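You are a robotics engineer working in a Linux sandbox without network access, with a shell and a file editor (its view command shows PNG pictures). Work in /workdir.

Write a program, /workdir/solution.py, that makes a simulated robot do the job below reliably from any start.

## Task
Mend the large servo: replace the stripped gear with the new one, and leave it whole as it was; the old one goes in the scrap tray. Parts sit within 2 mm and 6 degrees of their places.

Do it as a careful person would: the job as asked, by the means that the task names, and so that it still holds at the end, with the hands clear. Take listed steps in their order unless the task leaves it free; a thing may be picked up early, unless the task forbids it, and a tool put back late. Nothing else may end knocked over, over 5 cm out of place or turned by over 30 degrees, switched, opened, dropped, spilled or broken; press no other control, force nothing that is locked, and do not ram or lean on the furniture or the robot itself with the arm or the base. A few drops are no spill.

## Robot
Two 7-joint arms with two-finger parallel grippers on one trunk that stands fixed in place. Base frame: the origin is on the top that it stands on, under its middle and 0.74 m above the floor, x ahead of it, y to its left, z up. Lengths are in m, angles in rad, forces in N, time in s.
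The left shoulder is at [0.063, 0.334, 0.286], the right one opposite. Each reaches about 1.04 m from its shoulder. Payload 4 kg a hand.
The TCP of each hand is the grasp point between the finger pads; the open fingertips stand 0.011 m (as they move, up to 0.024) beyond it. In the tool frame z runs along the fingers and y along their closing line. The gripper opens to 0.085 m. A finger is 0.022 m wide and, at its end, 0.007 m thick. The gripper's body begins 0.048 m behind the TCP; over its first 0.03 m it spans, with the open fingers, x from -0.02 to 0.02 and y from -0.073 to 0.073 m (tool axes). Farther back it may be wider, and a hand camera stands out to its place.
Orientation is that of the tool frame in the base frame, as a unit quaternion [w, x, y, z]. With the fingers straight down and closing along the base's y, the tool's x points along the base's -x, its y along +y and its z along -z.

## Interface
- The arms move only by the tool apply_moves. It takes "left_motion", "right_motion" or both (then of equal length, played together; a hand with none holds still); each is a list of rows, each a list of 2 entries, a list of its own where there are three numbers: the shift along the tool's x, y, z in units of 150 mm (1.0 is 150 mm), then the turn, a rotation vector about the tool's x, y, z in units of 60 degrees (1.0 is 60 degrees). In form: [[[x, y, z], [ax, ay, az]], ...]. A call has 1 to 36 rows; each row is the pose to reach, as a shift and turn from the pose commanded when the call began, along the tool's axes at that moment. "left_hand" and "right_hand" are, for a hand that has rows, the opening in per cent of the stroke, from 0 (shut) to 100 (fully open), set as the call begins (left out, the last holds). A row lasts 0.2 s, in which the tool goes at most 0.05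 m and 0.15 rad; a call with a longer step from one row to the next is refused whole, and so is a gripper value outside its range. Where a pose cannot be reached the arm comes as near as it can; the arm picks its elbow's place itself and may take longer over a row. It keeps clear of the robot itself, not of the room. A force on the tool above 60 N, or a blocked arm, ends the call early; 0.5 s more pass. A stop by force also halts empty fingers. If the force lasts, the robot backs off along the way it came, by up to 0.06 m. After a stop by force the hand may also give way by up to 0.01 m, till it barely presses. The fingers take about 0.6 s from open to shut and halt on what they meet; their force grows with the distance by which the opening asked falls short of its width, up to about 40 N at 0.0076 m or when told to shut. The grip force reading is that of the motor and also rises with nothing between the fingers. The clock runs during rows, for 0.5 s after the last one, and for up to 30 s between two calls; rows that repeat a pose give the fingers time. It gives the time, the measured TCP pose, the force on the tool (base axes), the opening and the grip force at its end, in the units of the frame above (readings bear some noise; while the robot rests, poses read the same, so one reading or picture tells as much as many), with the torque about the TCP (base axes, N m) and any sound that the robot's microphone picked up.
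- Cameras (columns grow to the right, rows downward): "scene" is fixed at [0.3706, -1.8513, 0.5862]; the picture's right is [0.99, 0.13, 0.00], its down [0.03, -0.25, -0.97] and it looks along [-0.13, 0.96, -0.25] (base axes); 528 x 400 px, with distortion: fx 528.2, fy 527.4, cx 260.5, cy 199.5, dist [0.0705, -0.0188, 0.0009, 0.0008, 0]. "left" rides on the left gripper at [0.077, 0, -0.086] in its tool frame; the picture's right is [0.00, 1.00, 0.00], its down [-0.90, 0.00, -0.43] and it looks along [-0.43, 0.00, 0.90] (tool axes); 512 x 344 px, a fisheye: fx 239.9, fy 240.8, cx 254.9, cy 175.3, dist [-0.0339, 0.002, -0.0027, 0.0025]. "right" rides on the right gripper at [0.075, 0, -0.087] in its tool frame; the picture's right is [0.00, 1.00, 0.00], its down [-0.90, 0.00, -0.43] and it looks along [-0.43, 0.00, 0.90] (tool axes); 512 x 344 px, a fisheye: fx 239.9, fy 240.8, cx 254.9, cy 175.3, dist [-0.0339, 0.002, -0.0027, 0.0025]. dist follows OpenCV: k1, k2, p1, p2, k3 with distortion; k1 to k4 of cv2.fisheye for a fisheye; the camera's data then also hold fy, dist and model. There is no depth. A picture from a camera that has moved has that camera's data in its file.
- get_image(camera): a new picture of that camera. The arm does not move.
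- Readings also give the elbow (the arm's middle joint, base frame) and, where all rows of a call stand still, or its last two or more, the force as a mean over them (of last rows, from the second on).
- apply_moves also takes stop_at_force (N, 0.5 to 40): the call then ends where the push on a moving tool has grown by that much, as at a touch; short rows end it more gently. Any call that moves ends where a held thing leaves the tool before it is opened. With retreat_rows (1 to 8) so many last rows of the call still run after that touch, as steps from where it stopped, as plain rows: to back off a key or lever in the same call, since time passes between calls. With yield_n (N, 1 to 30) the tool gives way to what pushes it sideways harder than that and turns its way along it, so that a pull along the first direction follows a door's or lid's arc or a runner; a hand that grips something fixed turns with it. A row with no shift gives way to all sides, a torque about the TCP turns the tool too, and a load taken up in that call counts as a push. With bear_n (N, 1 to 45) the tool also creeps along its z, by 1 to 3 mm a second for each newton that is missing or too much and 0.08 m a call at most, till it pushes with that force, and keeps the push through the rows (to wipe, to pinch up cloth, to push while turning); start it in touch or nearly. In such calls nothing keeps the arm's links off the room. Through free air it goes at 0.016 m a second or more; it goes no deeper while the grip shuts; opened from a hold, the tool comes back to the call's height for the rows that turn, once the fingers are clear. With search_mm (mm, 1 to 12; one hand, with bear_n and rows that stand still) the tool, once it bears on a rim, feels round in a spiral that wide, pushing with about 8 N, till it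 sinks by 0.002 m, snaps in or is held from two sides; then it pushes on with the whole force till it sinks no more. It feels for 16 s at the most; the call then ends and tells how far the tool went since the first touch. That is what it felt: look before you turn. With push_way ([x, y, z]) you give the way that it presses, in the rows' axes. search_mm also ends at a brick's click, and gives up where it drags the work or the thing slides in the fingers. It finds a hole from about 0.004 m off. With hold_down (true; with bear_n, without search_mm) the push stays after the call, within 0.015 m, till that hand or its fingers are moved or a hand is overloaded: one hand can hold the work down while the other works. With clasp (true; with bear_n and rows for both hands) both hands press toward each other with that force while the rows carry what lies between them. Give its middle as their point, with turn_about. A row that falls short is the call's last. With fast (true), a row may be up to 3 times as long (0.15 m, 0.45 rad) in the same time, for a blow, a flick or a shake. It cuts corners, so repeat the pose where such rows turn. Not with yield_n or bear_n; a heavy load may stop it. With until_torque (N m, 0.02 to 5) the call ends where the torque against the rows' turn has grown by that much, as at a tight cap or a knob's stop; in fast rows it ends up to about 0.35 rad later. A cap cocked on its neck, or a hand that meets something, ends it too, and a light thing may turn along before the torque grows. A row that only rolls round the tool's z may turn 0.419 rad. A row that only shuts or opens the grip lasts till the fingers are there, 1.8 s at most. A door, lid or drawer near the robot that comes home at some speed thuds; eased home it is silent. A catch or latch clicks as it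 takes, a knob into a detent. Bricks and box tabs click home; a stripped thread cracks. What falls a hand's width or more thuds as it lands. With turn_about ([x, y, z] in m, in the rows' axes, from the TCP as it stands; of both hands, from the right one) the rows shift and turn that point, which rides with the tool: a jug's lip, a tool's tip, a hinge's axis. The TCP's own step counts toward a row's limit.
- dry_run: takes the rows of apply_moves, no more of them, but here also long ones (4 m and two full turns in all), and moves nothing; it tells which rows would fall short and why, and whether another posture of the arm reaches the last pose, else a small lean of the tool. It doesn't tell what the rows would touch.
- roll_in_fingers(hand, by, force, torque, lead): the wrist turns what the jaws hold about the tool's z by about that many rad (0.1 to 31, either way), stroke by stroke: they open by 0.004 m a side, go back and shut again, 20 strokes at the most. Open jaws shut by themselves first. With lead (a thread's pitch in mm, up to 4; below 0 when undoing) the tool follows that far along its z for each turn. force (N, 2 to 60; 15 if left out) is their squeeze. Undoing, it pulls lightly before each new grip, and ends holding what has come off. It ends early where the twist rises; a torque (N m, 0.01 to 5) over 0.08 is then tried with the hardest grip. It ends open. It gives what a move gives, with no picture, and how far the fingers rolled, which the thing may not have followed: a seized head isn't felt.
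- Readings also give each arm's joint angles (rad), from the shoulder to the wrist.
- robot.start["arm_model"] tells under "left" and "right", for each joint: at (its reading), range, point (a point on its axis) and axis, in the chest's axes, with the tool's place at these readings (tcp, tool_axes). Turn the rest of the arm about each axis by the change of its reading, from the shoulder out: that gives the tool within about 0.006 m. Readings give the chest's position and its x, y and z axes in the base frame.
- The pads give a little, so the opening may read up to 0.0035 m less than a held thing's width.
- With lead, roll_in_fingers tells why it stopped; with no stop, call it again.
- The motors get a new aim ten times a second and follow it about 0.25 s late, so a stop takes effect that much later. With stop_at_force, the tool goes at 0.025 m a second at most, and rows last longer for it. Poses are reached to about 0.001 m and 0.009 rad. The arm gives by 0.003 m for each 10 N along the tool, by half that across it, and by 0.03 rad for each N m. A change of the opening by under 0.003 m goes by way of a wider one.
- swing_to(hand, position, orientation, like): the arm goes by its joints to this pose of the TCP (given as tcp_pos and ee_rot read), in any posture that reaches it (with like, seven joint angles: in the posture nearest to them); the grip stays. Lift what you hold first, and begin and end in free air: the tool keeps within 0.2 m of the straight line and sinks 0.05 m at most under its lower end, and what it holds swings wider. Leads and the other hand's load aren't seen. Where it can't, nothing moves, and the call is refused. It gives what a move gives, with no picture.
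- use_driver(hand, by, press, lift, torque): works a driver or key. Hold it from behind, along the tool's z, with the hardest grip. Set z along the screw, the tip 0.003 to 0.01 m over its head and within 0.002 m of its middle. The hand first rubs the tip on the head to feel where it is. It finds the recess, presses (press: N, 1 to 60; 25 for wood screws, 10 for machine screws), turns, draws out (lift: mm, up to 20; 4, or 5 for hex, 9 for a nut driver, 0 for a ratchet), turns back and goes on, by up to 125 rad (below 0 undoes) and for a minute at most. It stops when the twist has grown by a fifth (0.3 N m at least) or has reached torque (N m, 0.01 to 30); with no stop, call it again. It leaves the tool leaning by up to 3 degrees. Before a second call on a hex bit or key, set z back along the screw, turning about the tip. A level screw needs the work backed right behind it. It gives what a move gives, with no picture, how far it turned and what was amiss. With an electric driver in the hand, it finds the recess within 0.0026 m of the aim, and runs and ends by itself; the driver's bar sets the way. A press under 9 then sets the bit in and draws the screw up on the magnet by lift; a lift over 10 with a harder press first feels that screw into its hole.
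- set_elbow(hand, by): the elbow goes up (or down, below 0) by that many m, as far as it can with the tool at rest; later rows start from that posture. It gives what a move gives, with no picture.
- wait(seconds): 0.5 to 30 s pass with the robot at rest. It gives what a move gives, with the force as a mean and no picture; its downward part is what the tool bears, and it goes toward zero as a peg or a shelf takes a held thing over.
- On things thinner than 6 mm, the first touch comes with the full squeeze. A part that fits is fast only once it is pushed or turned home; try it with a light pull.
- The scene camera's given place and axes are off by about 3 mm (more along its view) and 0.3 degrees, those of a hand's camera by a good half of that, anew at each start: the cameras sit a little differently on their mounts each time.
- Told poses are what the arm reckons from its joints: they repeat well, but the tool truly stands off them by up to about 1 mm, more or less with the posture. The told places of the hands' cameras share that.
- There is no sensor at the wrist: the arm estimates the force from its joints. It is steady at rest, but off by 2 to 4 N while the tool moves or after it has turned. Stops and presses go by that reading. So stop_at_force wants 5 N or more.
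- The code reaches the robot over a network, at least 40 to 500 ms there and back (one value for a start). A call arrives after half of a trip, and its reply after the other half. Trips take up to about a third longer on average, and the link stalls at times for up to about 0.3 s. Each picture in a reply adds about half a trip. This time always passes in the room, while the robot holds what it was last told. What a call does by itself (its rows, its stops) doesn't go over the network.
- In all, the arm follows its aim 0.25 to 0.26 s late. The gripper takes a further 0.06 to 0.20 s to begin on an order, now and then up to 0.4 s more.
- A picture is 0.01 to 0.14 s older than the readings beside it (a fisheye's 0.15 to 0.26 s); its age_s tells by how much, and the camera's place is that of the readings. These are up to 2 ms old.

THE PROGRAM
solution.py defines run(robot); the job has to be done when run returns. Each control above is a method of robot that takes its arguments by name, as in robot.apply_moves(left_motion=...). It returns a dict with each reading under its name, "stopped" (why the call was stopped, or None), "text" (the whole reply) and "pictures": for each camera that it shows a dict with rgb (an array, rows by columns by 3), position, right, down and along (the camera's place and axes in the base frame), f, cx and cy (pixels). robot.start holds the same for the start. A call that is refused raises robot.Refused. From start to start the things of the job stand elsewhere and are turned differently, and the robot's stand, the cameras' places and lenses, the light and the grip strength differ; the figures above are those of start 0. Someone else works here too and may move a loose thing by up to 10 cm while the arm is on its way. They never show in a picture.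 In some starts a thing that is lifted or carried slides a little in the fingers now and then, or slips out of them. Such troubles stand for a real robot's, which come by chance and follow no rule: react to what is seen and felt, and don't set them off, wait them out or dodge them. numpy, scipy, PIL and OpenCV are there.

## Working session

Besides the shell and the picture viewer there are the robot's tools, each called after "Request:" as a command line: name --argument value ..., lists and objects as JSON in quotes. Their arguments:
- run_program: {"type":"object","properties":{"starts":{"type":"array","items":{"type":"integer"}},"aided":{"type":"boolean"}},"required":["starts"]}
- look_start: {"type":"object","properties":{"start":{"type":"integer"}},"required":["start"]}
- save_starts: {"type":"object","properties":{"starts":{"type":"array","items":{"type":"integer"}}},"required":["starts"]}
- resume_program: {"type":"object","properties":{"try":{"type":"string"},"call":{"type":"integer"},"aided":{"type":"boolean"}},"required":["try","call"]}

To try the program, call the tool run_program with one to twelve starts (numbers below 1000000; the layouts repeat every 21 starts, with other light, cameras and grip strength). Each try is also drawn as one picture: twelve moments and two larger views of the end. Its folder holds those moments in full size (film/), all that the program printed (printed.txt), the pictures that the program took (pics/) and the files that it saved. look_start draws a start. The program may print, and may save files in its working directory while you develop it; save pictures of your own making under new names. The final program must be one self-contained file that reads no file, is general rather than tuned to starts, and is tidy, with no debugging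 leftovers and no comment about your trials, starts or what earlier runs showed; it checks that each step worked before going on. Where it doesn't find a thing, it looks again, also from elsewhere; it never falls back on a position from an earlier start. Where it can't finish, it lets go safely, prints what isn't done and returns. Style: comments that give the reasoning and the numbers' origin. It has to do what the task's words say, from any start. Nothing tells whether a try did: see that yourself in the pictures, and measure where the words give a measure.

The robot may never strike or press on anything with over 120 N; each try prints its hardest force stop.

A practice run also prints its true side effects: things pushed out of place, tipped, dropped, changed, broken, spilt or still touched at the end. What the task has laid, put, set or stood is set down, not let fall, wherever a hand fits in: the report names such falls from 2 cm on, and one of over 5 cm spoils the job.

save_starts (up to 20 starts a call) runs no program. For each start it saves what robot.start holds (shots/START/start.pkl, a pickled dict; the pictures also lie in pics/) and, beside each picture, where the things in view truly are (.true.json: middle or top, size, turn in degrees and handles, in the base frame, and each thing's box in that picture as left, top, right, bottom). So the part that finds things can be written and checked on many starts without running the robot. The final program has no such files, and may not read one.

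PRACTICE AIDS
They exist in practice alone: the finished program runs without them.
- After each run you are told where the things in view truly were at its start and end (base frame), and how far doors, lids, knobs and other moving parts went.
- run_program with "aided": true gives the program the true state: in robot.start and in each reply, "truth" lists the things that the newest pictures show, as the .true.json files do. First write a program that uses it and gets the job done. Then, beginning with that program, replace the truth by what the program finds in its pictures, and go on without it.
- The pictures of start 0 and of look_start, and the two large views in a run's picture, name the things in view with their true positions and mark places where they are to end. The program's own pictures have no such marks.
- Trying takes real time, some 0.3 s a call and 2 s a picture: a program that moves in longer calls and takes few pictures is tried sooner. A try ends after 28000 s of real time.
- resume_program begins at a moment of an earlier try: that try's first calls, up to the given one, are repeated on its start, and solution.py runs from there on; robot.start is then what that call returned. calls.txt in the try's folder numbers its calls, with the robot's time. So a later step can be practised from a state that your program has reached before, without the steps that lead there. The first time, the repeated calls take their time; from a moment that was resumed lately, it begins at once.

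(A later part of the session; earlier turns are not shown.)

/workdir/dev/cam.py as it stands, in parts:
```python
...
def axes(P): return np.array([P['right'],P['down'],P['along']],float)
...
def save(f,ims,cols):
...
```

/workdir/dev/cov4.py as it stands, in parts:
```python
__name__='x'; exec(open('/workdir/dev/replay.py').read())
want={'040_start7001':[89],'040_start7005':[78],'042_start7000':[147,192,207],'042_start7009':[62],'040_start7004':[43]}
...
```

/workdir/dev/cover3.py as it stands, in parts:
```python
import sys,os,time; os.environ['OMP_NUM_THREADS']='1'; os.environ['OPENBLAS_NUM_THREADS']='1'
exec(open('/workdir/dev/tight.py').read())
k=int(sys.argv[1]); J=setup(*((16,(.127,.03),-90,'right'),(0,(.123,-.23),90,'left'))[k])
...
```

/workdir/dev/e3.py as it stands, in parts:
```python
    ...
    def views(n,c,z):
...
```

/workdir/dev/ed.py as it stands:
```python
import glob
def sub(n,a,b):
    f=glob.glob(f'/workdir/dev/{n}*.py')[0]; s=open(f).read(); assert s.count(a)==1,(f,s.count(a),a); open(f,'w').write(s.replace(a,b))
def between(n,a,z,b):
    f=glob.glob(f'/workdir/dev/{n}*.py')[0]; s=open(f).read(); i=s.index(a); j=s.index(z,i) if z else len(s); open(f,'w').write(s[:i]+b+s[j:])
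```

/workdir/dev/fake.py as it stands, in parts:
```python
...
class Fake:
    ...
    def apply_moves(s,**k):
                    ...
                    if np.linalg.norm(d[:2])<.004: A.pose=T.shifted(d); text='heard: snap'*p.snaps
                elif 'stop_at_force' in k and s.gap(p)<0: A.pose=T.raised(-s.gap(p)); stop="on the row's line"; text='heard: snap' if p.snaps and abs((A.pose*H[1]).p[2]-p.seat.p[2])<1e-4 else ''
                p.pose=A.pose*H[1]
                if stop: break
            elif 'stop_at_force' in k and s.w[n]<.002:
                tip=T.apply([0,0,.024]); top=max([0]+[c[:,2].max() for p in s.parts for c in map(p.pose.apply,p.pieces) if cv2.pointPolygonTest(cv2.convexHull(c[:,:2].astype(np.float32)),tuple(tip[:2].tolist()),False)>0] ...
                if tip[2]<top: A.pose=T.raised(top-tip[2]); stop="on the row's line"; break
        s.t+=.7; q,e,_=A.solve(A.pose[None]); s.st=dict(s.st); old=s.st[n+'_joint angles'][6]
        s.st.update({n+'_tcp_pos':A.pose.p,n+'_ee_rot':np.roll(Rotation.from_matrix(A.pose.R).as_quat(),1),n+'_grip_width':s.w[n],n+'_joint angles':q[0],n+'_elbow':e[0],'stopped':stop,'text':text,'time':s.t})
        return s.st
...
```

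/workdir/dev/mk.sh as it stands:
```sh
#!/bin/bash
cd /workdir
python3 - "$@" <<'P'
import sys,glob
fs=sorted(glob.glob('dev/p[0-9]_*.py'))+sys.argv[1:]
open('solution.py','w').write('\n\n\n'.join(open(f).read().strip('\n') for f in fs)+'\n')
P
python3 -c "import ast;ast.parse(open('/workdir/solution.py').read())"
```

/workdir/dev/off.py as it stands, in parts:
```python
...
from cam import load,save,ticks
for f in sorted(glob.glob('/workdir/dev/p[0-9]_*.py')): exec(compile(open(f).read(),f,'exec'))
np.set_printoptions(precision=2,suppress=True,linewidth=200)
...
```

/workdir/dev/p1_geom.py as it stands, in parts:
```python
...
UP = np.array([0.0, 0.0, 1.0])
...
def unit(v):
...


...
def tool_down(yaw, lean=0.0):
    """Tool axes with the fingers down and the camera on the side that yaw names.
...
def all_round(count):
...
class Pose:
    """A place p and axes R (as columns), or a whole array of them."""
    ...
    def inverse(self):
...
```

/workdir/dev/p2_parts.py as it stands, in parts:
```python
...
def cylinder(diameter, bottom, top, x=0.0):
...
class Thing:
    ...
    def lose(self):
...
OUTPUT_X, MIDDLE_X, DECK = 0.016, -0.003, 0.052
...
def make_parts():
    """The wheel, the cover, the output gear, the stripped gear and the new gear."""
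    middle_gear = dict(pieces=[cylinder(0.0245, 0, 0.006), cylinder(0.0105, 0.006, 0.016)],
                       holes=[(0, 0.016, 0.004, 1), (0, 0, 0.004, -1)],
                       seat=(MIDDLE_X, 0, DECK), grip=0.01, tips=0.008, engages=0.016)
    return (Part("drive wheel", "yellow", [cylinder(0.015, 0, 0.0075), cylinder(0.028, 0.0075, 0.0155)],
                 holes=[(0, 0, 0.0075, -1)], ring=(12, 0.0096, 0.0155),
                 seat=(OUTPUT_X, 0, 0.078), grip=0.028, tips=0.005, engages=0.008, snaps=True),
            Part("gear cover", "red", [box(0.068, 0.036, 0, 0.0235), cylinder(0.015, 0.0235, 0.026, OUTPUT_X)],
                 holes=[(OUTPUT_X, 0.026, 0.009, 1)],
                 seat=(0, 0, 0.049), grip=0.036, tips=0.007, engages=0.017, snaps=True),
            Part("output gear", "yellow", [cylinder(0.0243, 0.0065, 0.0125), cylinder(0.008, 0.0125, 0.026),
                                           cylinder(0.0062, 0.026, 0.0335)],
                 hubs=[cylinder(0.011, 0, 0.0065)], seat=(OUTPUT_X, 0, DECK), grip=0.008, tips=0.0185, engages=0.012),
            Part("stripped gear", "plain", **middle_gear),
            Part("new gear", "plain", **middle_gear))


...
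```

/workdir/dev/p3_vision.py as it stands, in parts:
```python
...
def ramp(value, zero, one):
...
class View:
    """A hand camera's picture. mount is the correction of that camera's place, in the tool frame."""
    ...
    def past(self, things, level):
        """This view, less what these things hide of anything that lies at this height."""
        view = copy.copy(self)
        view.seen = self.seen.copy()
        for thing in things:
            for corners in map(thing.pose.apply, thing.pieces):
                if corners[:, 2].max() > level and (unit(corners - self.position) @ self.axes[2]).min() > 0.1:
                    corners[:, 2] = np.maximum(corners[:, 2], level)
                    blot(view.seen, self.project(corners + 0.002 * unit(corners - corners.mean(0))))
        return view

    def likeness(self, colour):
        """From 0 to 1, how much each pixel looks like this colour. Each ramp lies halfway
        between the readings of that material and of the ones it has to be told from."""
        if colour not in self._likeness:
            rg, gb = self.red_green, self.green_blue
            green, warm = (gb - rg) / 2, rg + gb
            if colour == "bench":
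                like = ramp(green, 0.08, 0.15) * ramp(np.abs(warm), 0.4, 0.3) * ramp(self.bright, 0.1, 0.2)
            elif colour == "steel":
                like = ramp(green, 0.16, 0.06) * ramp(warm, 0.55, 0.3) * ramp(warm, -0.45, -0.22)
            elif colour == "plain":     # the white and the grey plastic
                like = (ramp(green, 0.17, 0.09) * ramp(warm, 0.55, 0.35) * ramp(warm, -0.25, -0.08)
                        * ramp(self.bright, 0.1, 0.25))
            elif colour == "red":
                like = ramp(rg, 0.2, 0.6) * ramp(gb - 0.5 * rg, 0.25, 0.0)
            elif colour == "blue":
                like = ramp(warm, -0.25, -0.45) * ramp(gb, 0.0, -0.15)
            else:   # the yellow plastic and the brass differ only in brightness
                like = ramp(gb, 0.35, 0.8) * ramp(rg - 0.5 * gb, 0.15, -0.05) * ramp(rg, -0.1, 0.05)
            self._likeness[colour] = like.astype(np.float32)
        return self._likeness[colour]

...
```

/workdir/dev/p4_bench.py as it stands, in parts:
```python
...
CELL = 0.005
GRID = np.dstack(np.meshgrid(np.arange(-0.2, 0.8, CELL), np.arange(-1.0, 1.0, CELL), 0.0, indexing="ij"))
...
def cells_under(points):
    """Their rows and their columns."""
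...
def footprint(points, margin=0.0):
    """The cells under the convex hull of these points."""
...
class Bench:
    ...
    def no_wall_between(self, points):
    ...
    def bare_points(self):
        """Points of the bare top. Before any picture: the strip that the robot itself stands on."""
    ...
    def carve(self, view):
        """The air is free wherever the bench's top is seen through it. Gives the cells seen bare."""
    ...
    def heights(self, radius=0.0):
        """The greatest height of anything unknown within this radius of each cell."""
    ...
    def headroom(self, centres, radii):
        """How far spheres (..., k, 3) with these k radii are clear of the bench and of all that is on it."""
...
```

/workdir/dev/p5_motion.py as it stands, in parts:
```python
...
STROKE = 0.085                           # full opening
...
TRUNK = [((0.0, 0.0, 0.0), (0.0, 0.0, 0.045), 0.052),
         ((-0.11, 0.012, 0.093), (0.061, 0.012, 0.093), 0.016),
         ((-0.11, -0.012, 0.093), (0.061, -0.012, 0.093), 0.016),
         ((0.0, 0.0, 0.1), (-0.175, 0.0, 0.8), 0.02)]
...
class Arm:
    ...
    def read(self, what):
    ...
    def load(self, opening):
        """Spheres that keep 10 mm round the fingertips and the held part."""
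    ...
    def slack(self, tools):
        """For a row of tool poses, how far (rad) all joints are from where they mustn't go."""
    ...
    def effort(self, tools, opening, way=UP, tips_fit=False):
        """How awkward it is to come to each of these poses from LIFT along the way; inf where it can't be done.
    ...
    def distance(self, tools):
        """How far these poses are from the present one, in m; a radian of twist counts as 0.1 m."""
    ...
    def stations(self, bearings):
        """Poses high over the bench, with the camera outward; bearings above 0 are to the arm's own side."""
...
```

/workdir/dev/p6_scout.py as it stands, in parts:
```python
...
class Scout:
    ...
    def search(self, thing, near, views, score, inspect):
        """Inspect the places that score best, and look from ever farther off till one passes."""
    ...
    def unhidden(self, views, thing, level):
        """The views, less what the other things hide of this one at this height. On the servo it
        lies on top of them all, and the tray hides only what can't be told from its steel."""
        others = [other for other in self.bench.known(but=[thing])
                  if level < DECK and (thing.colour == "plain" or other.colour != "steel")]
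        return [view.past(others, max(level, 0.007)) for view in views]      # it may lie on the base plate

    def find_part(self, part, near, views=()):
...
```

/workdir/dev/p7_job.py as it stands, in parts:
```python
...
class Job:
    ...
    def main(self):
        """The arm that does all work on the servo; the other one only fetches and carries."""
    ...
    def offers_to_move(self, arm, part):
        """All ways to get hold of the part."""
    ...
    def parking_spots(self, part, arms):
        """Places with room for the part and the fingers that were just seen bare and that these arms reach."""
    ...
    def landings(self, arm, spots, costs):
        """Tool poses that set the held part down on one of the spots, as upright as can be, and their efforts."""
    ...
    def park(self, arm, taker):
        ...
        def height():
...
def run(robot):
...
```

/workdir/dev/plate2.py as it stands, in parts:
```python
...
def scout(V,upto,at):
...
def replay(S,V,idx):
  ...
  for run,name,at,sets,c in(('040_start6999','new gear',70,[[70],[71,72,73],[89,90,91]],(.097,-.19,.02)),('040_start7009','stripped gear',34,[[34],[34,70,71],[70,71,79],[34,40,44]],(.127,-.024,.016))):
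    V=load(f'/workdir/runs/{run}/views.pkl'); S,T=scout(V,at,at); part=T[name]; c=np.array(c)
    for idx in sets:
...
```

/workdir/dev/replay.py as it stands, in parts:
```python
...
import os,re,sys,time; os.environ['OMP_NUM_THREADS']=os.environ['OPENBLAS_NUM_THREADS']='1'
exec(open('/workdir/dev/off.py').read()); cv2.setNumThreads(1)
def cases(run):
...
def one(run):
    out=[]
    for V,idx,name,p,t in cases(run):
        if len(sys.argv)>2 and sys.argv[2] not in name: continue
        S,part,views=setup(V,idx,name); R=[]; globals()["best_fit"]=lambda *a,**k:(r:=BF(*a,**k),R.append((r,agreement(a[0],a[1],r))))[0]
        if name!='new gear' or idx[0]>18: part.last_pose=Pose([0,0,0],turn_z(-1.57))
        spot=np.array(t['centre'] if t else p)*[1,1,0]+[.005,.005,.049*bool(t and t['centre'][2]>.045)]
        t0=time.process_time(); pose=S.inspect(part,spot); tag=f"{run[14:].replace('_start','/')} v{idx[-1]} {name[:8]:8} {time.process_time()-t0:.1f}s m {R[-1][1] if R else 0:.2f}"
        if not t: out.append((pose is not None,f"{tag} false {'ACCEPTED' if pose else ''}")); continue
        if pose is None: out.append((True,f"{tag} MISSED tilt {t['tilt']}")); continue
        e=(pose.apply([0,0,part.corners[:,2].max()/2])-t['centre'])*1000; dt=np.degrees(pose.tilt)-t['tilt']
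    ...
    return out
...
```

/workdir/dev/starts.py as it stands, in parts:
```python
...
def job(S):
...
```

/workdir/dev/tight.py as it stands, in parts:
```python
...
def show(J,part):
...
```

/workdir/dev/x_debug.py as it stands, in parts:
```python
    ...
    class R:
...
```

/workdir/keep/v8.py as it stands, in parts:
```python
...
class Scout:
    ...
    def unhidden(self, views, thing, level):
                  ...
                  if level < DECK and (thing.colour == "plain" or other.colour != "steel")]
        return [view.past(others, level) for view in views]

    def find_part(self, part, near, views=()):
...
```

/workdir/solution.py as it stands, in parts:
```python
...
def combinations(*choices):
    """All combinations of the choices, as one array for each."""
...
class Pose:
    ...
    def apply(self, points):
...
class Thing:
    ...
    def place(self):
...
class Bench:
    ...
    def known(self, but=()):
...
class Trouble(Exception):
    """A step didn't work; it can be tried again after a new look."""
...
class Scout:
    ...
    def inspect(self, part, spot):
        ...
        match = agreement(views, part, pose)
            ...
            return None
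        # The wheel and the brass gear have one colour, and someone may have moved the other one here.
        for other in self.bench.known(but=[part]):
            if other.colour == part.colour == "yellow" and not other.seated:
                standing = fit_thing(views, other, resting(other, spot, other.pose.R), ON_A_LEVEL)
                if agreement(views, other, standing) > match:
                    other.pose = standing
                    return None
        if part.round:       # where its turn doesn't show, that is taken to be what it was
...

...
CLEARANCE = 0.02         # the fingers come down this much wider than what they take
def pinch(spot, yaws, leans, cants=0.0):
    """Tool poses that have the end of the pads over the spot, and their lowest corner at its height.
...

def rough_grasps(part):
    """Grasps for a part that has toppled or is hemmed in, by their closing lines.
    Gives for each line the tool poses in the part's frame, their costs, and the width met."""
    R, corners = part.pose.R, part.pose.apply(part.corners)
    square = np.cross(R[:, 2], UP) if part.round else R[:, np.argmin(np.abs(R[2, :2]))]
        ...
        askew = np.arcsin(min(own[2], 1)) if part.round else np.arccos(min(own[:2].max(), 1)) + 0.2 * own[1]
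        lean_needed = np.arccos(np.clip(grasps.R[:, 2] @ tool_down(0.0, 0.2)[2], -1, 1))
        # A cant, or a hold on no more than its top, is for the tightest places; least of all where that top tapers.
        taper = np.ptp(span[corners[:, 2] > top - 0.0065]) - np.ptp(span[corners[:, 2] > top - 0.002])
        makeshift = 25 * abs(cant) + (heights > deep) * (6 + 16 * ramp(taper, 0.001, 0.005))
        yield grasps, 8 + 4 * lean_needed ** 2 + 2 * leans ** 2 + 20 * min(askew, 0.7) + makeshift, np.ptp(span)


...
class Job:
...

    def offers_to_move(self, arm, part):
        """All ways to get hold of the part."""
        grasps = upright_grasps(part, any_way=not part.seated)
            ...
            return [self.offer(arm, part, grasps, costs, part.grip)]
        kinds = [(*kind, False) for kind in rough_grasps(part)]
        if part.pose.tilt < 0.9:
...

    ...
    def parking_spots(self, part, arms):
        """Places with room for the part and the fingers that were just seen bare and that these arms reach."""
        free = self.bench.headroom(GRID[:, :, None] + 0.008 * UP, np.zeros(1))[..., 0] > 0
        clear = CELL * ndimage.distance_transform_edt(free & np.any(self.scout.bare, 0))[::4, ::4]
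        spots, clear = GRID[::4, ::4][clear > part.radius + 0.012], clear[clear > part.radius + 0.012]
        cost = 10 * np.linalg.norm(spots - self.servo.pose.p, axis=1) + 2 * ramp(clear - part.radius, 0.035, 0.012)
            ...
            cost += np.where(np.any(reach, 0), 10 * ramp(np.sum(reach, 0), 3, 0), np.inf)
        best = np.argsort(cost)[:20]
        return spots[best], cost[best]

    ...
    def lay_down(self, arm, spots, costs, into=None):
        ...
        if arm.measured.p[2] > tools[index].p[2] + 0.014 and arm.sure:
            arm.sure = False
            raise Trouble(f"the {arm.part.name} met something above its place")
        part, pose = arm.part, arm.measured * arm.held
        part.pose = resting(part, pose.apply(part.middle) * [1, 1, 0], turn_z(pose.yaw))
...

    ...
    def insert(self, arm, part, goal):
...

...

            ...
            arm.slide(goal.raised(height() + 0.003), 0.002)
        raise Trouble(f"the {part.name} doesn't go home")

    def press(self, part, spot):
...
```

View /tmp/v.png

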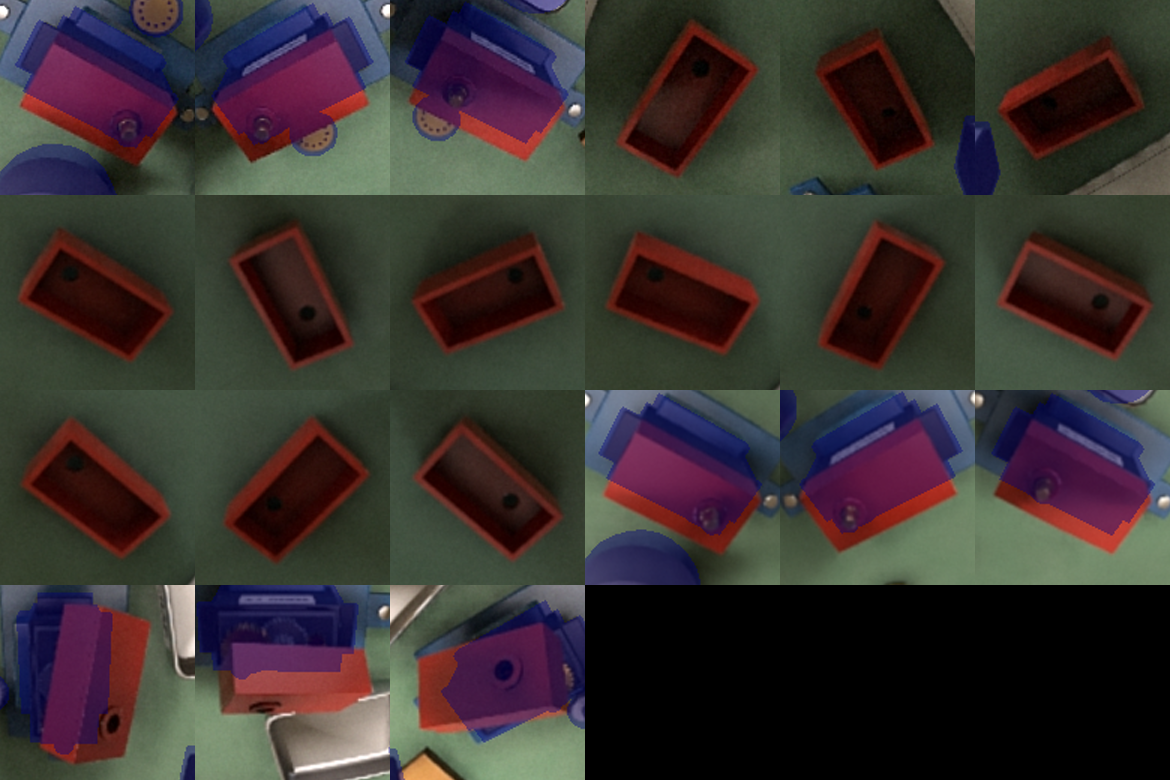

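```bash
cd /workdir && python3 - <<'E'
s=open('dev/off.py').read()
s=s.replace("glob.glob('/workdir/dev/p[0-9]_*.py')","glob.glob(os.environ.get('SRC','/workdir/dev')+'/p[0-9]_*.py')")
open('dev/off.py','w').write(s)
s=open('dev/replay.py').read()
s=s.replace("sys.argv[2] not in name","not re.search(sys.argv[2],name)")
open('dev/replay.py','w').write(s)
exec(open('dev/ed.py').read())
sub('p2','holes=[(OUTPUT_X, 0.026, 0.009, 1)],','holes=[(OUTPUT_X, 0.026, 0.009, 1), (OUTPUT_X, 0.021, 0.009, -1)],')
sub('p3','''            elif colour == "plain":     # the white and the grey plastic
                like = (ramp(green, 0.17, 0.09) * ramp(warm, 0.55, 0.35) * ramp(warm, -0.25, -0.08)
                        * ramp(self.bright, 0.1, 0.25))
''','''            elif colour == "plain":     # the white and the grey plastic; deep shade makes them brownish
                like = (ramp(green, 0.17, 0.09) * ramp(warm - 0.15 * ramp(self.bright, 0.5, 0.3), 0.55, 0.35)
                        * ramp(warm, -0.25, -0.08) * ramp(self.bright, 0.08, 0.2))
''')
sub('p6','''        return [view.past(others, max(level, 0.007)) for view in views]      # it may lie on the base plate
''','''        return [view.past(others, level) for view in views]
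''')
sub('p3','''        """This view, less what these things hide of anything that lies at this height."""
        view = copy.copy(self)
        view.seen = self.seen.copy()
        for thing in things:
            for corners in map(thing.pose.apply, thing.pieces):
                if corners[:, 2].max() > level and (unit(corners - self.position) @ self.axes[2]).min() > 0.1:
                    corners[:, 2] = np.maximum(corners[:, 2], level)
''','''        """This view, less what these things hide of anything that lies at this height, or on them."""
        view = copy.copy(self)
        view.seen = self.seen.copy()
        for thing in things:
            above = max(level, thing.platform)
            for corners in map(thing.pose.apply, thing.pieces):
                if corners[:, 2].max() > above and (unit(corners - self.position) @ self.axes[2]).min() > 0.1:
                    corners[:, 2] = np.maximum(corners[:, 2], above)
''')
E
git diff --stat 2>/dev/null | tail -1; sed -n '/^def make_servo/,/^def make_tray/p' dev/p2_parts.py
```

```text
def make_servo():
    """What stays when it is stripped down: lugs, base plate, clamps, tabs, case, pins, pinion and screws."""
    return Thing("servo", "blue",
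                 [box(0.16, 0.023, 0, 0.006), box(0.12, 0.08, 0, 0.006), box(0.06, 0.052, 0, 0.024),
                  box(0.088, 0.028, 0.032, 0.037), box(0.068, 0.036, 0, DECK), box(0.046, 0.006, DECK, 0.068),
                  cylinder(0.012, DECK, 0.06, -0.0205), *(cylinder(0.01, 0.006, 0.009, x) for x in (-0.07, 0.07))])


def make_tray():
```

```bash
cd /workdir && python3 - <<'E'
exec(open('dev/ed.py').read())
sub('p3',' at this height, or on them."""',' at this height."""')
sub('p3','''            above = max(level, thing.platform)
''','')
sub('p3','.max() > above and','.max() > level and')
sub('p3','corners[:, 2], above)','corners[:, 2], level)')
sub('p6','''        return [view.past(others, level) for view in views]
''','''        # It may lie on the servo's base plate, 6 mm up; but of a look-alike nothing at all may show.
        alike = [other for other in others if other.colour == thing.colour]
        return [view.past(others, max(level, 0.007)).past(alike, 0.0) for view in views]
''')
sub('p6','''        # The wheel and the brass gear have one colour, and someone may have moved the other one here.
        for other in self.bench.known(but=[part]):
            if other.colour''','''        for other in self.bench.known(but=[part]):
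            # In the hand's shadow the new gear is as dark as the old one, so they are told apart by their places.
            if other.colour == part.colour and np.linalg.norm(other.place - pose.apply(part.middle)) < 0.015:
                return None
            # The wheel and the brass gear have one colour, and someone may have moved the other one here.
            if other.colour''')
E
bash dev/mk.sh; awk 'length>120' solution.py
(python3 dev/replay.py '04[02]' 'cover|new|stripped' > /tmp/rep_new.txt 2>&1; SRC=/workdir/keep/v10_src python3 dev/replay.py '04[02]' 'new|stripped' > /tmp/rep_old.txt 2>&1) &
sleep 5; grep -n "look 1[0-2][0-9]" runs/042_start7000/log.txt | sed -n 1,30p | cut -c1-60 | awk '{printf "%s %s %s; ", $1,$4,$5}'
```

```text
504:[537 100 right; 509:[541 101 right; 523:[556 102 right; 525:[559 103 right; 528:[563 104 right; 531:[567 105 right; 538:[573 106 right; 551:[587 107 right; 553:[590 108 right; 557:[595 109 right; 560:[599 110 right; 565:[603 111 right; 578:[617 112 right; 580:[620 113 right; 582:[623 114 right; 585:[627 115 right; 589:[630 116 right; 596:[636 117 right; 605:[644 118 right; 617:[655 119 right; 619:[658 120 right; 622:[662 121 right; 626:[667 122 right; 631:[671 123 right; 648:[688 124 right; 650:[691 125 right; 652:[694 126 right; 656:[698 127 right; 662:[702 128 right; 674:[715 129 right; 
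```

```bash
cd /workdir && cat dev/tight.py | head -30; sed -n '631,640p' runs/042_start7000/log.txt | cut -c1-130; grep -E "let_go" runs/042_start7000/log.txt | grep set_fingers | head -14 | cut -c1-100
```

```text
__name__='x'
exec(open('/workdir/dev/starts.py').read())
def setup(d,p,yaw,main):
    J=job(load(f'/workdir/shots/{d}/start.pkl')); B=J.bench; B.carved[:]=0; B.indoors[:]=True
    J.servo.pose=Pose([*p,0],turn_z(np.radians(yaw)))
    for a in J.arms: a.home=a.stations(30)
    for q in J.parts: q.seated=False
    if main=='right': J.arms.reverse()
    return J
def show(J,part):
    J.bench.ignored=[part]
    o=J.offer_to_mount(part); print('mount',np.isfinite(o.efforts).sum(),o.efforts.min())
    for a in J.arms:
        O=sorted(J.offers_to_move(a,part),key=lambda o:o.efforts.min())
        for o in O[:6]:
            i=np.argmin(o.efforts); T=part.pose*o.grasps[i]
            if np.isfinite(o.efforts[i]): print(a.name,'n',np.isfinite(o.efforts).sum(),'e %.1f w %.0f op %.0f'%(o.efforts[i],o.width*1e3,o.opening*1e3),o.sure,T.p*1e3,'yaw %.0f'%np.degrees(T.yaw),T.axis)
if len(sys.argv)<2:
    J=setup(16,(.127,.03),-90,'right'); J.cover.pose=Pose([.196,.05,0],turn_z(np.radians(-95))); show(J,J.cover)
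    J=setup(0,(.123,-.23),90,'left'); J.new.pose=Pose([.058,-.268,0]); show(J,J.new)
    J=setup(0,(.123,-.23),90,'left'); J.output.pose=resting(J.output,np.array([-.02,-.038,0]),turn_z(np.radians(-117))@turn_y(1.9)); show(J,J.output)
[671 1211s]   look 123 right
[671 1211s]   confirm gear cover True [ 220.7 -109.1   20.6] yaw -127.5 tilt 91.1 match 0.93 sight 1.00 TRUE [0.232, -0.116, 0.018
[672 1213s]     r follow<slide<pick 2 [ 230.3 -116.5   67.9] yaw -37.3 tilt 179.8 err [ 0.3 -0.3 -0.4] F [ 1.   0.2 -0.5] w 84.8 e
[673 1215s]     r feel<pick<take 6 [ 230.  -116.4   38.1] yaw -37.4 tilt 179.8 err [-0.  -0.2 -0.2] F [-1.5  0.1  0.9] w 84.8 elb 
[674 1217s]     r follow<set_fingers<pick 3 [ 230.2 -116.3   38.4] yaw -37.4 tilt 179.8 err [ 0.2 -0.1  0.1] F [-2.  -0.9  0.7] w 
[675 1220s]     r follow<slide<back_off 11 [ 229.8 -116.3   88.8] yaw -36.8 tilt 179.8 err [ 0.2 -0.2  0.5] F [-2.5  0.4 -1.1] w 6
[676 1220s]   roundabout 5 0.3s [  27.3   32.4    8.8 -154.6   -0.     0. ] [  25.3  -41.2    8.8 -234.5    3.2   25.8]
[677 1225s]     r follow<travel<lay_down 11 [ 298.4 -261.   191.1] yaw -111.8 tilt 175.1 err [-0.3 -0.8 -0.1] F [-3.1  0.1 -0.4] w
[678 1228s]     r follow<travel<lay_down 11 [ 297.9 -445.1  193. ] yaw -153.8 tilt 172.1 err [-0.4 -0.3 -0.4] F [-4.2  0.7 -0.1] w
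[679 1229s]    set_elbow [0.431, 0.22, 1.028, 2.136, -0.173, 1.03, -1.991] [0.2979, -0.4451, 0.1932] []
[85 155s]     r follow<set_fingers<let_go 3 [ 73.4 155.7  27.8] yaw -130.3 tilt 135.3 err [-0.2 -0.4
[143 262s]     r follow<set_fingers<let_go 3 [ 75.7 152.5  27.5] yaw -140.3 tilt 135.3 err [-0.9 -1.
[171 314s]     r follow<set_fingers<let_go 3 [133.7 128.8  32.6] yaw 141.2 tilt 157.5 err [ 0.5 -0.6
[201 370s]     r follow<set_fingers<let_go 3 [ 78.7 129.1  25.3] yaw -151.6 tilt 140.0 err [-0.2 -1.
[256 474s]     r follow<set_fingers<let_go 3 [217.3 -99.   32.8] yaw -31.0 tilt 159.9 err [-0.2 -0.5
[347 627s]     r follow<set_fingers<let_go 3 [ 136.2 -142.7   36.4] yaw 36.6 tilt 168.5 err [-0.9 -0
[395 711s]     r follow<set_fingers<let_go 3 [175.6  32.6  83.1] yaw 104.5 tilt 179.4 err [-0.4 -0.2
[462 830s]     r follow<set_fingers<let_go 3 [135.6 136.2  33.8] yaw 42.5 tilt 179.9 err [-0.3 -0.1 
[491 883s]     r follow<set_fingers<let_go 3 [127.4 115.3  30.3] yaw 148.1 tilt 157.3 err [-0.4  0.2
[522 942s]     r follow<set_fingers<let_go 3 [130.6 134.3  30.3] yaw 31.5 tilt 157.1 err [-0.1 -0.1 
[552 998s]     r follow<set_fingers<let_go 3 [131.8 114.4  30.3] yaw 155.5 tilt 157.1 err [-0.4 -0. 
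[583 1055s]     r follow<set_fingers<let_go 3 [135.8 142.3  44.6] yaw 147.0 tilt 156.9 err [ 0.  -0.
[613 1110s]     r follow<set_fingers<let_go 3 [103.9 102.3  44.6] yaw -151.2 tilt 150.2 err [-0.4 -0
[640 1154s]     r follow<set_fingers<let_go 3 [175.8  13.   94.3] yaw 59.5 tilt 179.7 err [-0.2 -0.6
```

```bash
cd /workdir && cat > dev/park.py <<'E'
"""park.py run view part : rebuild the job's state at a view and show what take + park would choose"""
import sys; A=sys.argv[1:]; sys.argv=['x','x']
exec(open('/workdir/dev/tight.py').read())
import matplotlib; matplotlib.use('Agg'); import matplotlib.pyplot as plt
def state(run,at):
    V=load(f'/workdir/runs/{run}/views.pkl'); n=int(run.split('start')[1])
    J=job(load(f'/workdir/shots/{n%21}/start.pkl')); B=J.bench; B.pillars=[0*UP]+[a.foot[0] for a in J.arms]
    for a in J.arms:
        B.no_wall_between(a.foot[0]+cylinder(.28,0,0)); a.home=a.stations(30)
    for P in V[:at+1]:
        v=View(P,Pose(P['tcp'],P['R']),P['w'],P['mount'],B.bare_points(),TRUNK+[a.foot for a in J.arms]); J.scout.bare=J.scout.bare[-2:]+[B.carve(v)]
    for t in B.things:
        t.pose=Pose(*V[at]['poses'][t.name]) if t.name in V[at]['poses'] else None; t.seated=t.pose is not None and t.pose.p[2]>.04
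    if V[at]['arm']=='right': J.arms.reverse()
    J.main.pose=Pose(V[at]['tcp'],V[at]['R'])
    return J
def grab(J,part):
    J.bench.ignored=[part]; arm=J.main
    o=min(J.offers_to_move(arm,part),key=lambda o:o.efforts.min()); i=np.argmin(o.efforts+2*arm.distance(o.hovers))
    arm.part,arm.held=part,o.grasps[i].inverse(); J.link.readings[arm.name+'_grip_width']=o.width; part.lose(); print('held axis',arm.held.axis,'w',o.width)
if A:
    J=state(A[0],int(A[1])); part=getattr(J,A[2]); arm=J.main; show(J,part); grab(J,part)
    spots,costs=J.parking_spots(part,{arm}); tools,eff=J.landings(arm,spots,costs); k=len(eff)//len(spots)
    for j in range(len(spots)):
        i=j*k+np.argmin(eff[j*k:j*k+k]); print((spots[j][:2]*1e3).round(),'cost %.1f eff %.1f tilt left %.0f'%(costs[j],eff[i],np.degrees((tools[i]*arm.held).tilt)))
    ex=(-1,1,-.2,.8); f,ax=plt.subplots(2,1,figsize=(11,9))
    ax[0].imshow(np.minimum(J.bench.heights(),.3),origin='lower',extent=ex); ax[1].imshow(np.any(J.scout.bare,0)+1.0*(J.bench.carved==0),origin='lower',extent=ex)
    for a in ax:
        a.plot(spots[:,1],spots[:,0],'r.'); a.set_xlim(-.75,.6); a.set_ylim(-.12,.55)
        for t in J.bench.known(): c=t.pose.apply(t.corners); a.plot(c[:,1],c[:,0],'w.',ms=2)
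    plt.tight_layout(); plt.savefig('/tmp/v.png',dpi=80)
E
time python3 dev/park.py 042_start7000 123 cover
```

```text
Traceback (most recent call last):
  File "/workdir/dev/park.py", line 4, in <module>
    import matplotlib; matplotlib.use('Agg'); import matplotlib.pyplot as plt
    ^^^^^^^^^^^^^^^^^
ModuleNotFoundError: No module named 'matplotlib'

real	0m0.730s
user	0m0.491s
sys	0m0.040s
```

View /tmp/v.png

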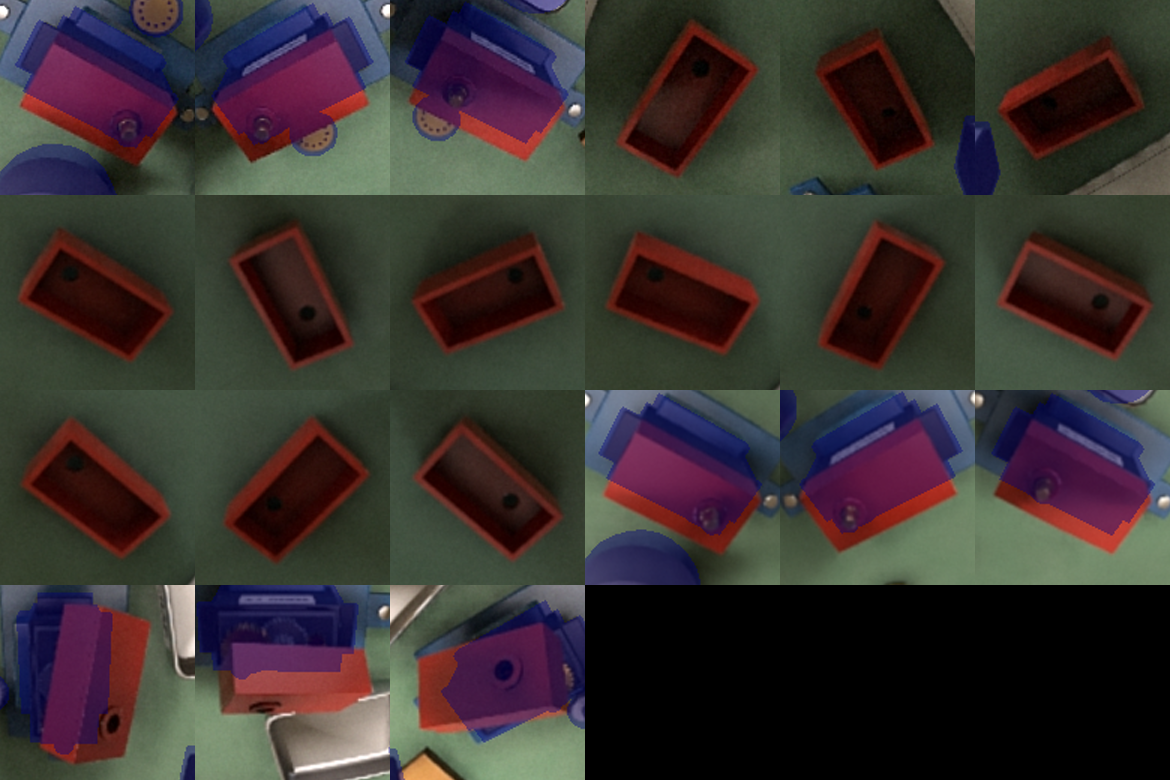

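```bash
cd /workdir && python3 - <<'E'
s=open('dev/park.py').read()
s=s.replace("import matplotlib; matplotlib.use('Agg'); import matplotlib.pyplot as plt\n","")
s=s[:s.index("    ex=(-1,1")]+'''    h=J.bench.heights(); im=np.dstack([np.minimum(h,.3)/.3*200+55*(h>0),120*np.any(J.scout.bare,0)+40*(J.bench.carved==0),0*h]).astype(np.uint8)
    for t in J.bench.known(): im[footprint(t.pose.apply(t.corners))]=(90,90,255)
    im[cells_under(spots)]=255
    save('/tmp/v.png',[cv2.resize(im[20:150,55:330][::-1,::-1],None,fx=2.5,fy=2.5,interpolation=0)],1)
'''
open('dev/park.py','w').write(s)
E
python3 dev/park.py 042_start7000 123 cover
```

```text
mount 0 inf
right n 21 e 16.4 w 68 op 85 False [ 229.57 -116.11   38.34] yaw -37 [-0. -0. -1.]
right n 23 e 19.4 w 68 op 76 False [ 229.57 -116.11   38.34] yaw -37 [-0. -0. -1.]
right n 18 e 20.1 w 72 op 85 False [ 232.01 -119.24   40.74] yaw -52 [-0.27  0.34 -0.9 ]
right n 26 e 20.5 w 72 op 85 False [ 231.95 -117.07   40.52] yaw -22 [-0.27  0.11 -0.96]
right n 20 e 23.1 w 72 op 80 False [ 232.01 -119.24   40.74] yaw -52 [-0.27  0.34 -0.9 ]
right n 26 e 23.5 w 72 op 80 False [ 231.95 -117.07   40.52] yaw -22 [-0.27  0.11 -0.96]
left n 16 e 16.4 w 68 op 85 False [ 229.57 -116.11   38.34] yaw -37 [-0. -0. -1.]
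left n 17 e 19.4 w 68 op 76 False [ 229.57 -116.11   38.34] yaw -37 [-0. -0. -1.]
left n 9 e 20.0 w 72 op 85 False [ 232.01 -119.24   40.74] yaw -52 [-0.27  0.34 -0.9 ]
left n 30 e 20.5 w 72 op 85 False [ 231.95 -117.07   40.52] yaw -22 [-0.27  0.11 -0.96]
left n 11 e 23.0 w 72 op 80 False [ 232.01 -119.24   40.74] yaw -52 [-0.27  0.34 -0.9 ]
left n 30 e 23.5 w 72 op 80 False [ 231.95 -117.07   40.52] yaw -22 [-0.27  0.11 -0.96]
held axis [1.   0.   0.02] w 0.06808780500807535
[ 160. -560.] cost 8.1 eff 38.0 tilt left 76
[  20. -220.] cost inf eff inf tilt left 114
[  40. -220.] cost inf eff inf tilt left 114
[  20. -200.] cost inf eff inf tilt left 114
[ 140. -520.] cost inf eff inf tilt left 114
[ 140. -500.] cost inf eff inf tilt left 114
[ 140. -480.] cost inf eff inf tilt left 114
[  40. -200.] cost inf eff inf tilt left 114
[ 140. -460.] cost inf eff inf tilt left 114
[ 160. -260.] cost inf eff inf tilt left 114
[ 180. -320.] cost inf eff inf tilt left 114
[ 180. -300.] cost inf eff inf tilt left 114
[ 180. -280.] cost inf eff inf tilt left 114
[ 180. -260.] cost inf eff inf tilt left 114
[ 180. -240.] cost inf eff inf tilt left 114
[ 200. -300.] cost inf eff inf tilt left 114
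[ 200. -280.] cost inf eff inf tilt left 114
[ 200. -260.] cost inf eff inf tilt left 114
[ 200. -240.] cost inf eff inf tilt left 114
[ 220. -300.] cost inf eff inf tilt left 114
```

```bash
cd /workdir && sed -i 's/arm=J.main; show(J,part); grab(J,part)/arm=J.main; grab(J,part)\n    if A[3:]: J.scout.bare=[J.bench.carved==0]/; s/    for j in range(len(spots)):/    for j in np.flatnonzero(np.isfinite(costs)):/' dev/park.py && python3 dev/park.py 042_start7000 123 cover all
```

```text
held axis [1.   0.   0.02] w 0.06808780500807535
[ 520. -120.] cost 4.5 eff 32.7 tilt left 68
[ 220. -100.] cost 4.5 eff 32.9 tilt left 68
[ 540. -100.] cost 4.5 eff 31.7 tilt left 61
[540. -80.] cost 4.6 eff 32.1 tilt left 61
[ 540. -120.] cost 4.7 eff 31.5 tilt left 61
[540. -60.] cost 4.8 eff 33.0 tilt left 68
[ 520. -140.] cost 4.9 eff 31.8 tilt left 61
[ 520. -100.] cost 4.9 eff 33.2 tilt left 68
[540. -40.] cost 5.0 eff 32.5 tilt left 68
[ 500. -140.] cost 5.1 eff 33.3 tilt left 68
[540. -20.] cost 5.3 eff 32.7 tilt left 68
[ 240. -500.] cost 5.3 eff 35.3 tilt left 76
[ 260. -480.] cost 5.4 eff 35.3 tilt left 76
[560. -20.] cost 5.4 eff 31.8 tilt left 61
[ 220. -520.] cost 5.5 eff 35.4 tilt left 76
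[ 240. -520.] cost 5.5 eff 35.4 tilt left 76
[ 500. -120.] cost 5.6 eff 33.8 tilt left 68
[ 280. -440.] cost 5.6 eff 35.5 tilt left 76
[ 260. -500.] cost 5.6 eff 35.4 tilt left 76
[520. -80.] cost 5.7 eff 33.6 tilt left 68
```

View /tmp/v.png

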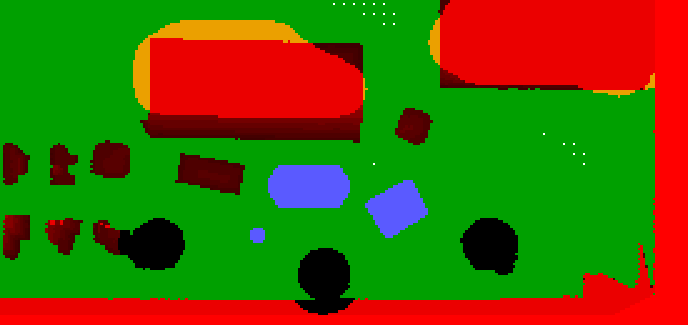

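```bash
cd /workdir && cat > dev/park2.py <<'E'
import sys; A2=sys.argv[1:]; sys.argv=['x']
exec(open('/workdir/dev/park.py').read())
J=state(A2[0],int(A2[1])); part=J.cover; grab(J,part); B=J.bench
free=B.headroom(GRID[:,:,None]+.008*UP,np.zeros(1))[...,0]>0
clear=CELL*ndimage.distance_transform_edt(free&(B.carved==0)); ims=[]
sel=np.zeros_like(free); sel[::4,::4]=True; spots=GRID[sel&(clear>.035)]
for arm in J.arms:
  for sgn in (1,-1):
    best=np.zeros(len(spots))-1
    for lean in (0,.26,.52,.78,1.04)[:5 if sgn>0 else 4]:
        ok=np.zeros(len(spots),bool)
        for yaw in all_round(24):
            T=Pose(spots+.035*UP,tool_down(yaw,sgn*lean)); m=(arm.slack(T)>0)&~ok
            if m.any(): ok[m]=np.isfinite(arm.effort(T[m],STROKE,tips_fit=True))
        best[ok]=lean
    h=B.heights(); im=np.dstack([90*(h>0)]*3).astype(np.uint8)
    for t in B.known(): im[footprint(t.pose.apply(t.corners))]=140
    for l,c in zip((0,.26,.52,.78,1.04),((0,0,160),(0,120,255),(255,0,0),(255,255,0),(0,255,0))):
        for r,q in zip(*cells_under(spots[best==l])): im[r-1:r+2,q-1:q+2]=c
    ims.append(cv2.resize(im[20:170,55:330][::-1,::-1],None,fx=2,fy=2,interpolation=0))
save('/tmp/v.png',ims,2)
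E
time python3 dev/park2.py 042_start7000 123; cat /tmp/rep_new.txt
```

```text
held axis [1.   0.   0.02] w 0.06808780500807535
real	0m21.009s
user	0m16.245s
sys	0m1.055s
```

View /tmp/v.png

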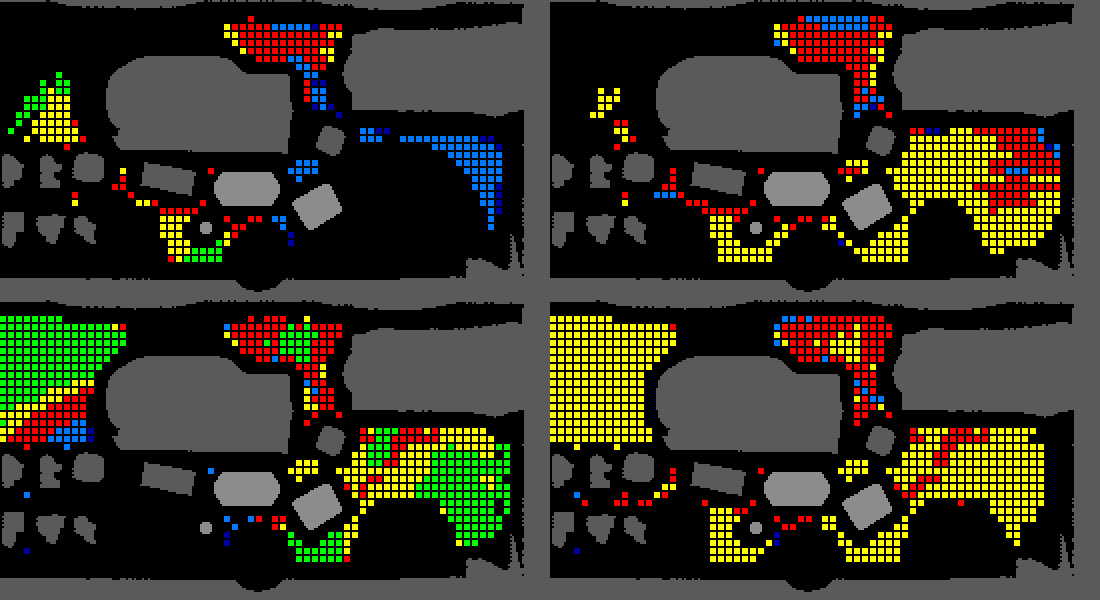

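```bash
cd /workdir && python3 - <<'E'
exec(open('dev/ed.py').read())
sub('p7','''def rough_grasps(part):
    """Grasps for a part that has toppled or is hemmed in, by their closing lines.
    Gives for each line the tool poses in the part's frame, their costs, and the width met."""
''','''def rough_grasps(part, least, most):
    """Grasps for a part that has toppled or is hemmed in, and that can be set down with a lean from least
    to most. Gives for each closing line the tool poses in the part's frame, their costs, and the width met."""
''')
sub('p7','''        lean_needed = np.arccos(np.clip(grasps.R[:, 2] @ tool_down(0.0, 0.2)[2], -1, 1))
''','''        # The strain is over 1 where the hand can't lean far enough to set it down upright.
        off_middle = np.arccos(np.clip(grasps.R[:, 2] @ tool_down(0.0, (least + most) / 2)[2], -1, 1))
        strain = 1 + off_middle - (most - least) / 2
''')
sub('p7','4 * lean_needed ** 2','4 * strain ** 2')
sub('p7','''    def offers_to_move(self, arm, part):
''','''    def leans_to_land(self, arm, part):
        """The least and the most that the hand can lean as it sets the part down on a free place."""
        spots, _ = self.parking_spots(part, {arm, self.main})
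        yaws, leans = combinations(all_round(12), np.arange(-3, 6) * 0.25)
        can = np.zeros(len(leans), bool)
        for spot in spots:
            tools = pinch(spot + part.middle / 2, yaws, leans)
            can |= np.isfinite(arm.effort(tools, min(2 * part.radius + CLEARANCE, STROKE), tips_fit=True))
        return leans[can].min(initial=0), leans[can].max(initial=0)

    def offers_to_move(self, arm, part):
''')
sub('p7','for kind in rough_grasps(part)]','for kind in rough_grasps(part, *self.leans_to_land(arm, part))]')
sub('p7','''        """Places with room for the part and the fingers that were just seen bare and that these arms reach."""
        free = self.bench.headroom(GRID[:, :, None] + 0.008 * UP, np.zeros(1))[..., 0] > 0
        clear = CELL * ndimage.distance_transform_edt(free & np.any(self.scout.bare, 0))[::4, ::4]
''','''        """Places with room for the part and the fingers that these arms reach, and their costs."""
        free = self.bench.headroom(GRID[:, :, None] + 0.008 * UP, np.zeros(1))[..., 0] > 0
        # Things get moved, so only what was just seen bare counts, and the place that the part itself leaves.
        free &= np.any(self.scout.bare, 0) | footprint((part.pose or part.last_pose).apply(part.corners), 0.01)
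        clear = CELL * ndimage.distance_transform_edt(free)[::4, ::4]
''')
sub('p7','''        best = np.argsort(cost)[:20]
''','''        best = np.argsort(cost)[:min(20, np.isfinite(cost).sum())]
''')
sub('p7','''        raise Trouble(f"the {part.name} doesn't go home")
''','''        arm.sure = False
        raise Trouble(f"the {part.name} doesn't go home")
''')
E
bash dev/mk.sh; awk 'length>120' solution.py
for v in 123 128 133 153; do python3 dev/park.py 042_start7000 $v cover | head -3; done; cat /tmp/rep_new.txt; grep -n "topple\|settle\|def " dev/fake.py | head -40
```

```text
held axis [-1.   -0.    0.02] w 0.06808780500807535
[ 220. -100.] cost 4.5 eff 30.9 tilt left 57
[ 160. -560.] cost 8.1 eff 35.0 tilt left 65
held axis [-1.   -0.   -0.03] w 0.0680081679995572
[ 220. -520.] cost 5.5 eff 30.5 tilt left 54
[ 200. -540.] cost 5.7 eff 30.8 tilt left 54
held axis [-1.   -0.    0.02] w 0.06829605059188405
[ 260. -480.] cost 5.3 eff 32.1 tilt left 65
[ 240. -500.] cost 5.3 eff 32.7 tilt left 68
held axis [-0.31  0.06  0.95] w 0.06924846545445797
[ 240. -500.] cost 5.3 eff 49.6 tilt left 127
[ 260. -500.] cost 5.5 eff 49.8 tilt left 127
7:def layout(n):
9:    def add(L):
20:    def __init__(s,n,mode):
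38:    def get_image(s,camera):
55:    def dry_run(s,**k): return dict(text="")
56:    def set_elbow(s,**k): return dict(s.st,text='')
57:    def floor(s,p):
59:    def gap(s,p):
62:    def settle(s,p):
68:    def apply_moves(s,**k):
74:                s.settle(H[0]); H=s.hold[n]=None
99:                    p.pose=Pose(p.pose.p,Rotation.random(random_state=s.rng).as_matrix()); s.settle(p); log('!! SLIP',p.name,p.pose.p*1000,np.degrees(p.pose.tilt)); print('slip',p.name,round(np.degrees(p.pose.tilt)),end=' '); H=s.hold[n]=None; s.w[n]=0; stop='left the tool'; break
112:def one(a):
```

```bash
cd /workdir && python3 - <<'E'
s=open('dev/park.py').read()
s=s.replace("""    J.bench.ignored=[part]; arm=J.main
    o=min(J.offers_to_move(arm,part),key=lambda o:o.efforts.min());""","""    J.bench.ignored=[part]; print([J.leans_to_land(a,part) for a in J.arms])
    o=min([o for a in J.arms for o in J.offers_to_move(a,part)],key=lambda o:o.efforts.min()+8*J.arms.index(o.arm)); arm=o.arm;""")
s=s.replace("'w',o.width)","'w',o.width,arm.name); return arm")
s=s.replace("arm=J.main; grab(J,part)","arm=grab(J,part)").replace("J.parking_spots(part,{arm})","J.parking_spots(part,{arm,J.main})")
open('dev/park.py','w').write(s)
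E
for v in 123 128 133 153; do python3 dev/park.py 042_start7000 $v cover | head -4 | sed 's/np.float64//g'; done; cat /tmp/rep_new.txt; sed -n 57,67p dev/fake.py; sed -n 95,98p dev/fake.py
```

```text
[((-0.5), (0.25)), ((-0.75), (0.75))]
held axis [-1.   -0.    0.02] w 0.06808780500807535 right
[ 220. -100.] cost 4.5 eff 30.9 tilt left 57
[ 160. -560.] cost 8.1 eff 35.0 tilt left 65
[((-0.75), (0.25)), ((0.0), (0.0))]
held axis [-1.   -0.   -0.03] w 0.0680081679995572 right
[ 220. -520.] cost 5.5 eff 30.5 tilt left 54
[ 200. -540.] cost 5.7 eff 30.8 tilt left 54
[((-0.75), (0.25)), ((0.0), (0.0))]
held axis [-1.   -0.    0.02] w 0.06829605059188405 right
[ 260. -480.] cost 5.3 eff 32.1 tilt left 65
[ 240. -500.] cost 5.3 eff 32.7 tilt left 68
[((-0.75), (0.25)), ((0.0), (0.0))]
held axis [-0.31  0.06  0.95] w 0.06924846545445797 right
[ 240. -500.] cost 5.3 eff 49.6 tilt left 127
[ 260. -500.] cost 5.5 eff 49.8 tilt left 127
    def floor(s,p):
        q=s.tray.pose.inverse().apply(p.place); return .004 if abs(q[0])<.045 and abs(q[1])<.035 else 0
    def gap(s,p):
        seat=s.servo.pose*p.seat; off=np.linalg.norm((p.pose.p-seat.p)[:2])
        return p.pose.p[2]-seat.p[2]-(p.engages if off>.0012 and p.pose.p[2]>seat.p[2]+p.engages-.0021 else 0) if off<.01 else lowest(p,p.pose)-s.floor(p)
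    def settle(s,p):
        seat=s.servo.pose*p.seat
        if np.linalg.norm(p.pose.p-seat.p)<.004: p.pose=Pose(seat.p,p.pose.R); return
        from scipy.spatial import ConvexHull
        E=ConvexHull(p.corners).equations; com=p.middle+[0,0,.001]; dist=-(E[:,:3]@com+E[:,3]); ok=[((com+e[:3]*d)@E[:,:3].T+E[:,3]).max()<1e-6 for e,d in zip(E,dist)]
        N=(E[ok,:3]@p.pose.R.T); n=N[np.argmin(N[:,2])]; p.pose=resting(p,np.r_[p.place[:2],s.floor(p)],turn(-tip_over(-n))@p.pose.R)
                            if np.linalg.norm((obs-q)[:,:2],axis=1).min()>t.radius+.03: t.pose=resting(t,q*[1,1,0],turn_z(t.pose.yaw+s.rng.normal(0,.3))); s.moved=True; log('!! MOVED',t.name,q); break
            if H:
                p=H[0]; p.pose=T*H[1]
                if H[2] and np.linalg.norm((p.place-s.servo.pose.p)[:2])>.1 and s.gap(p)>.02:
```

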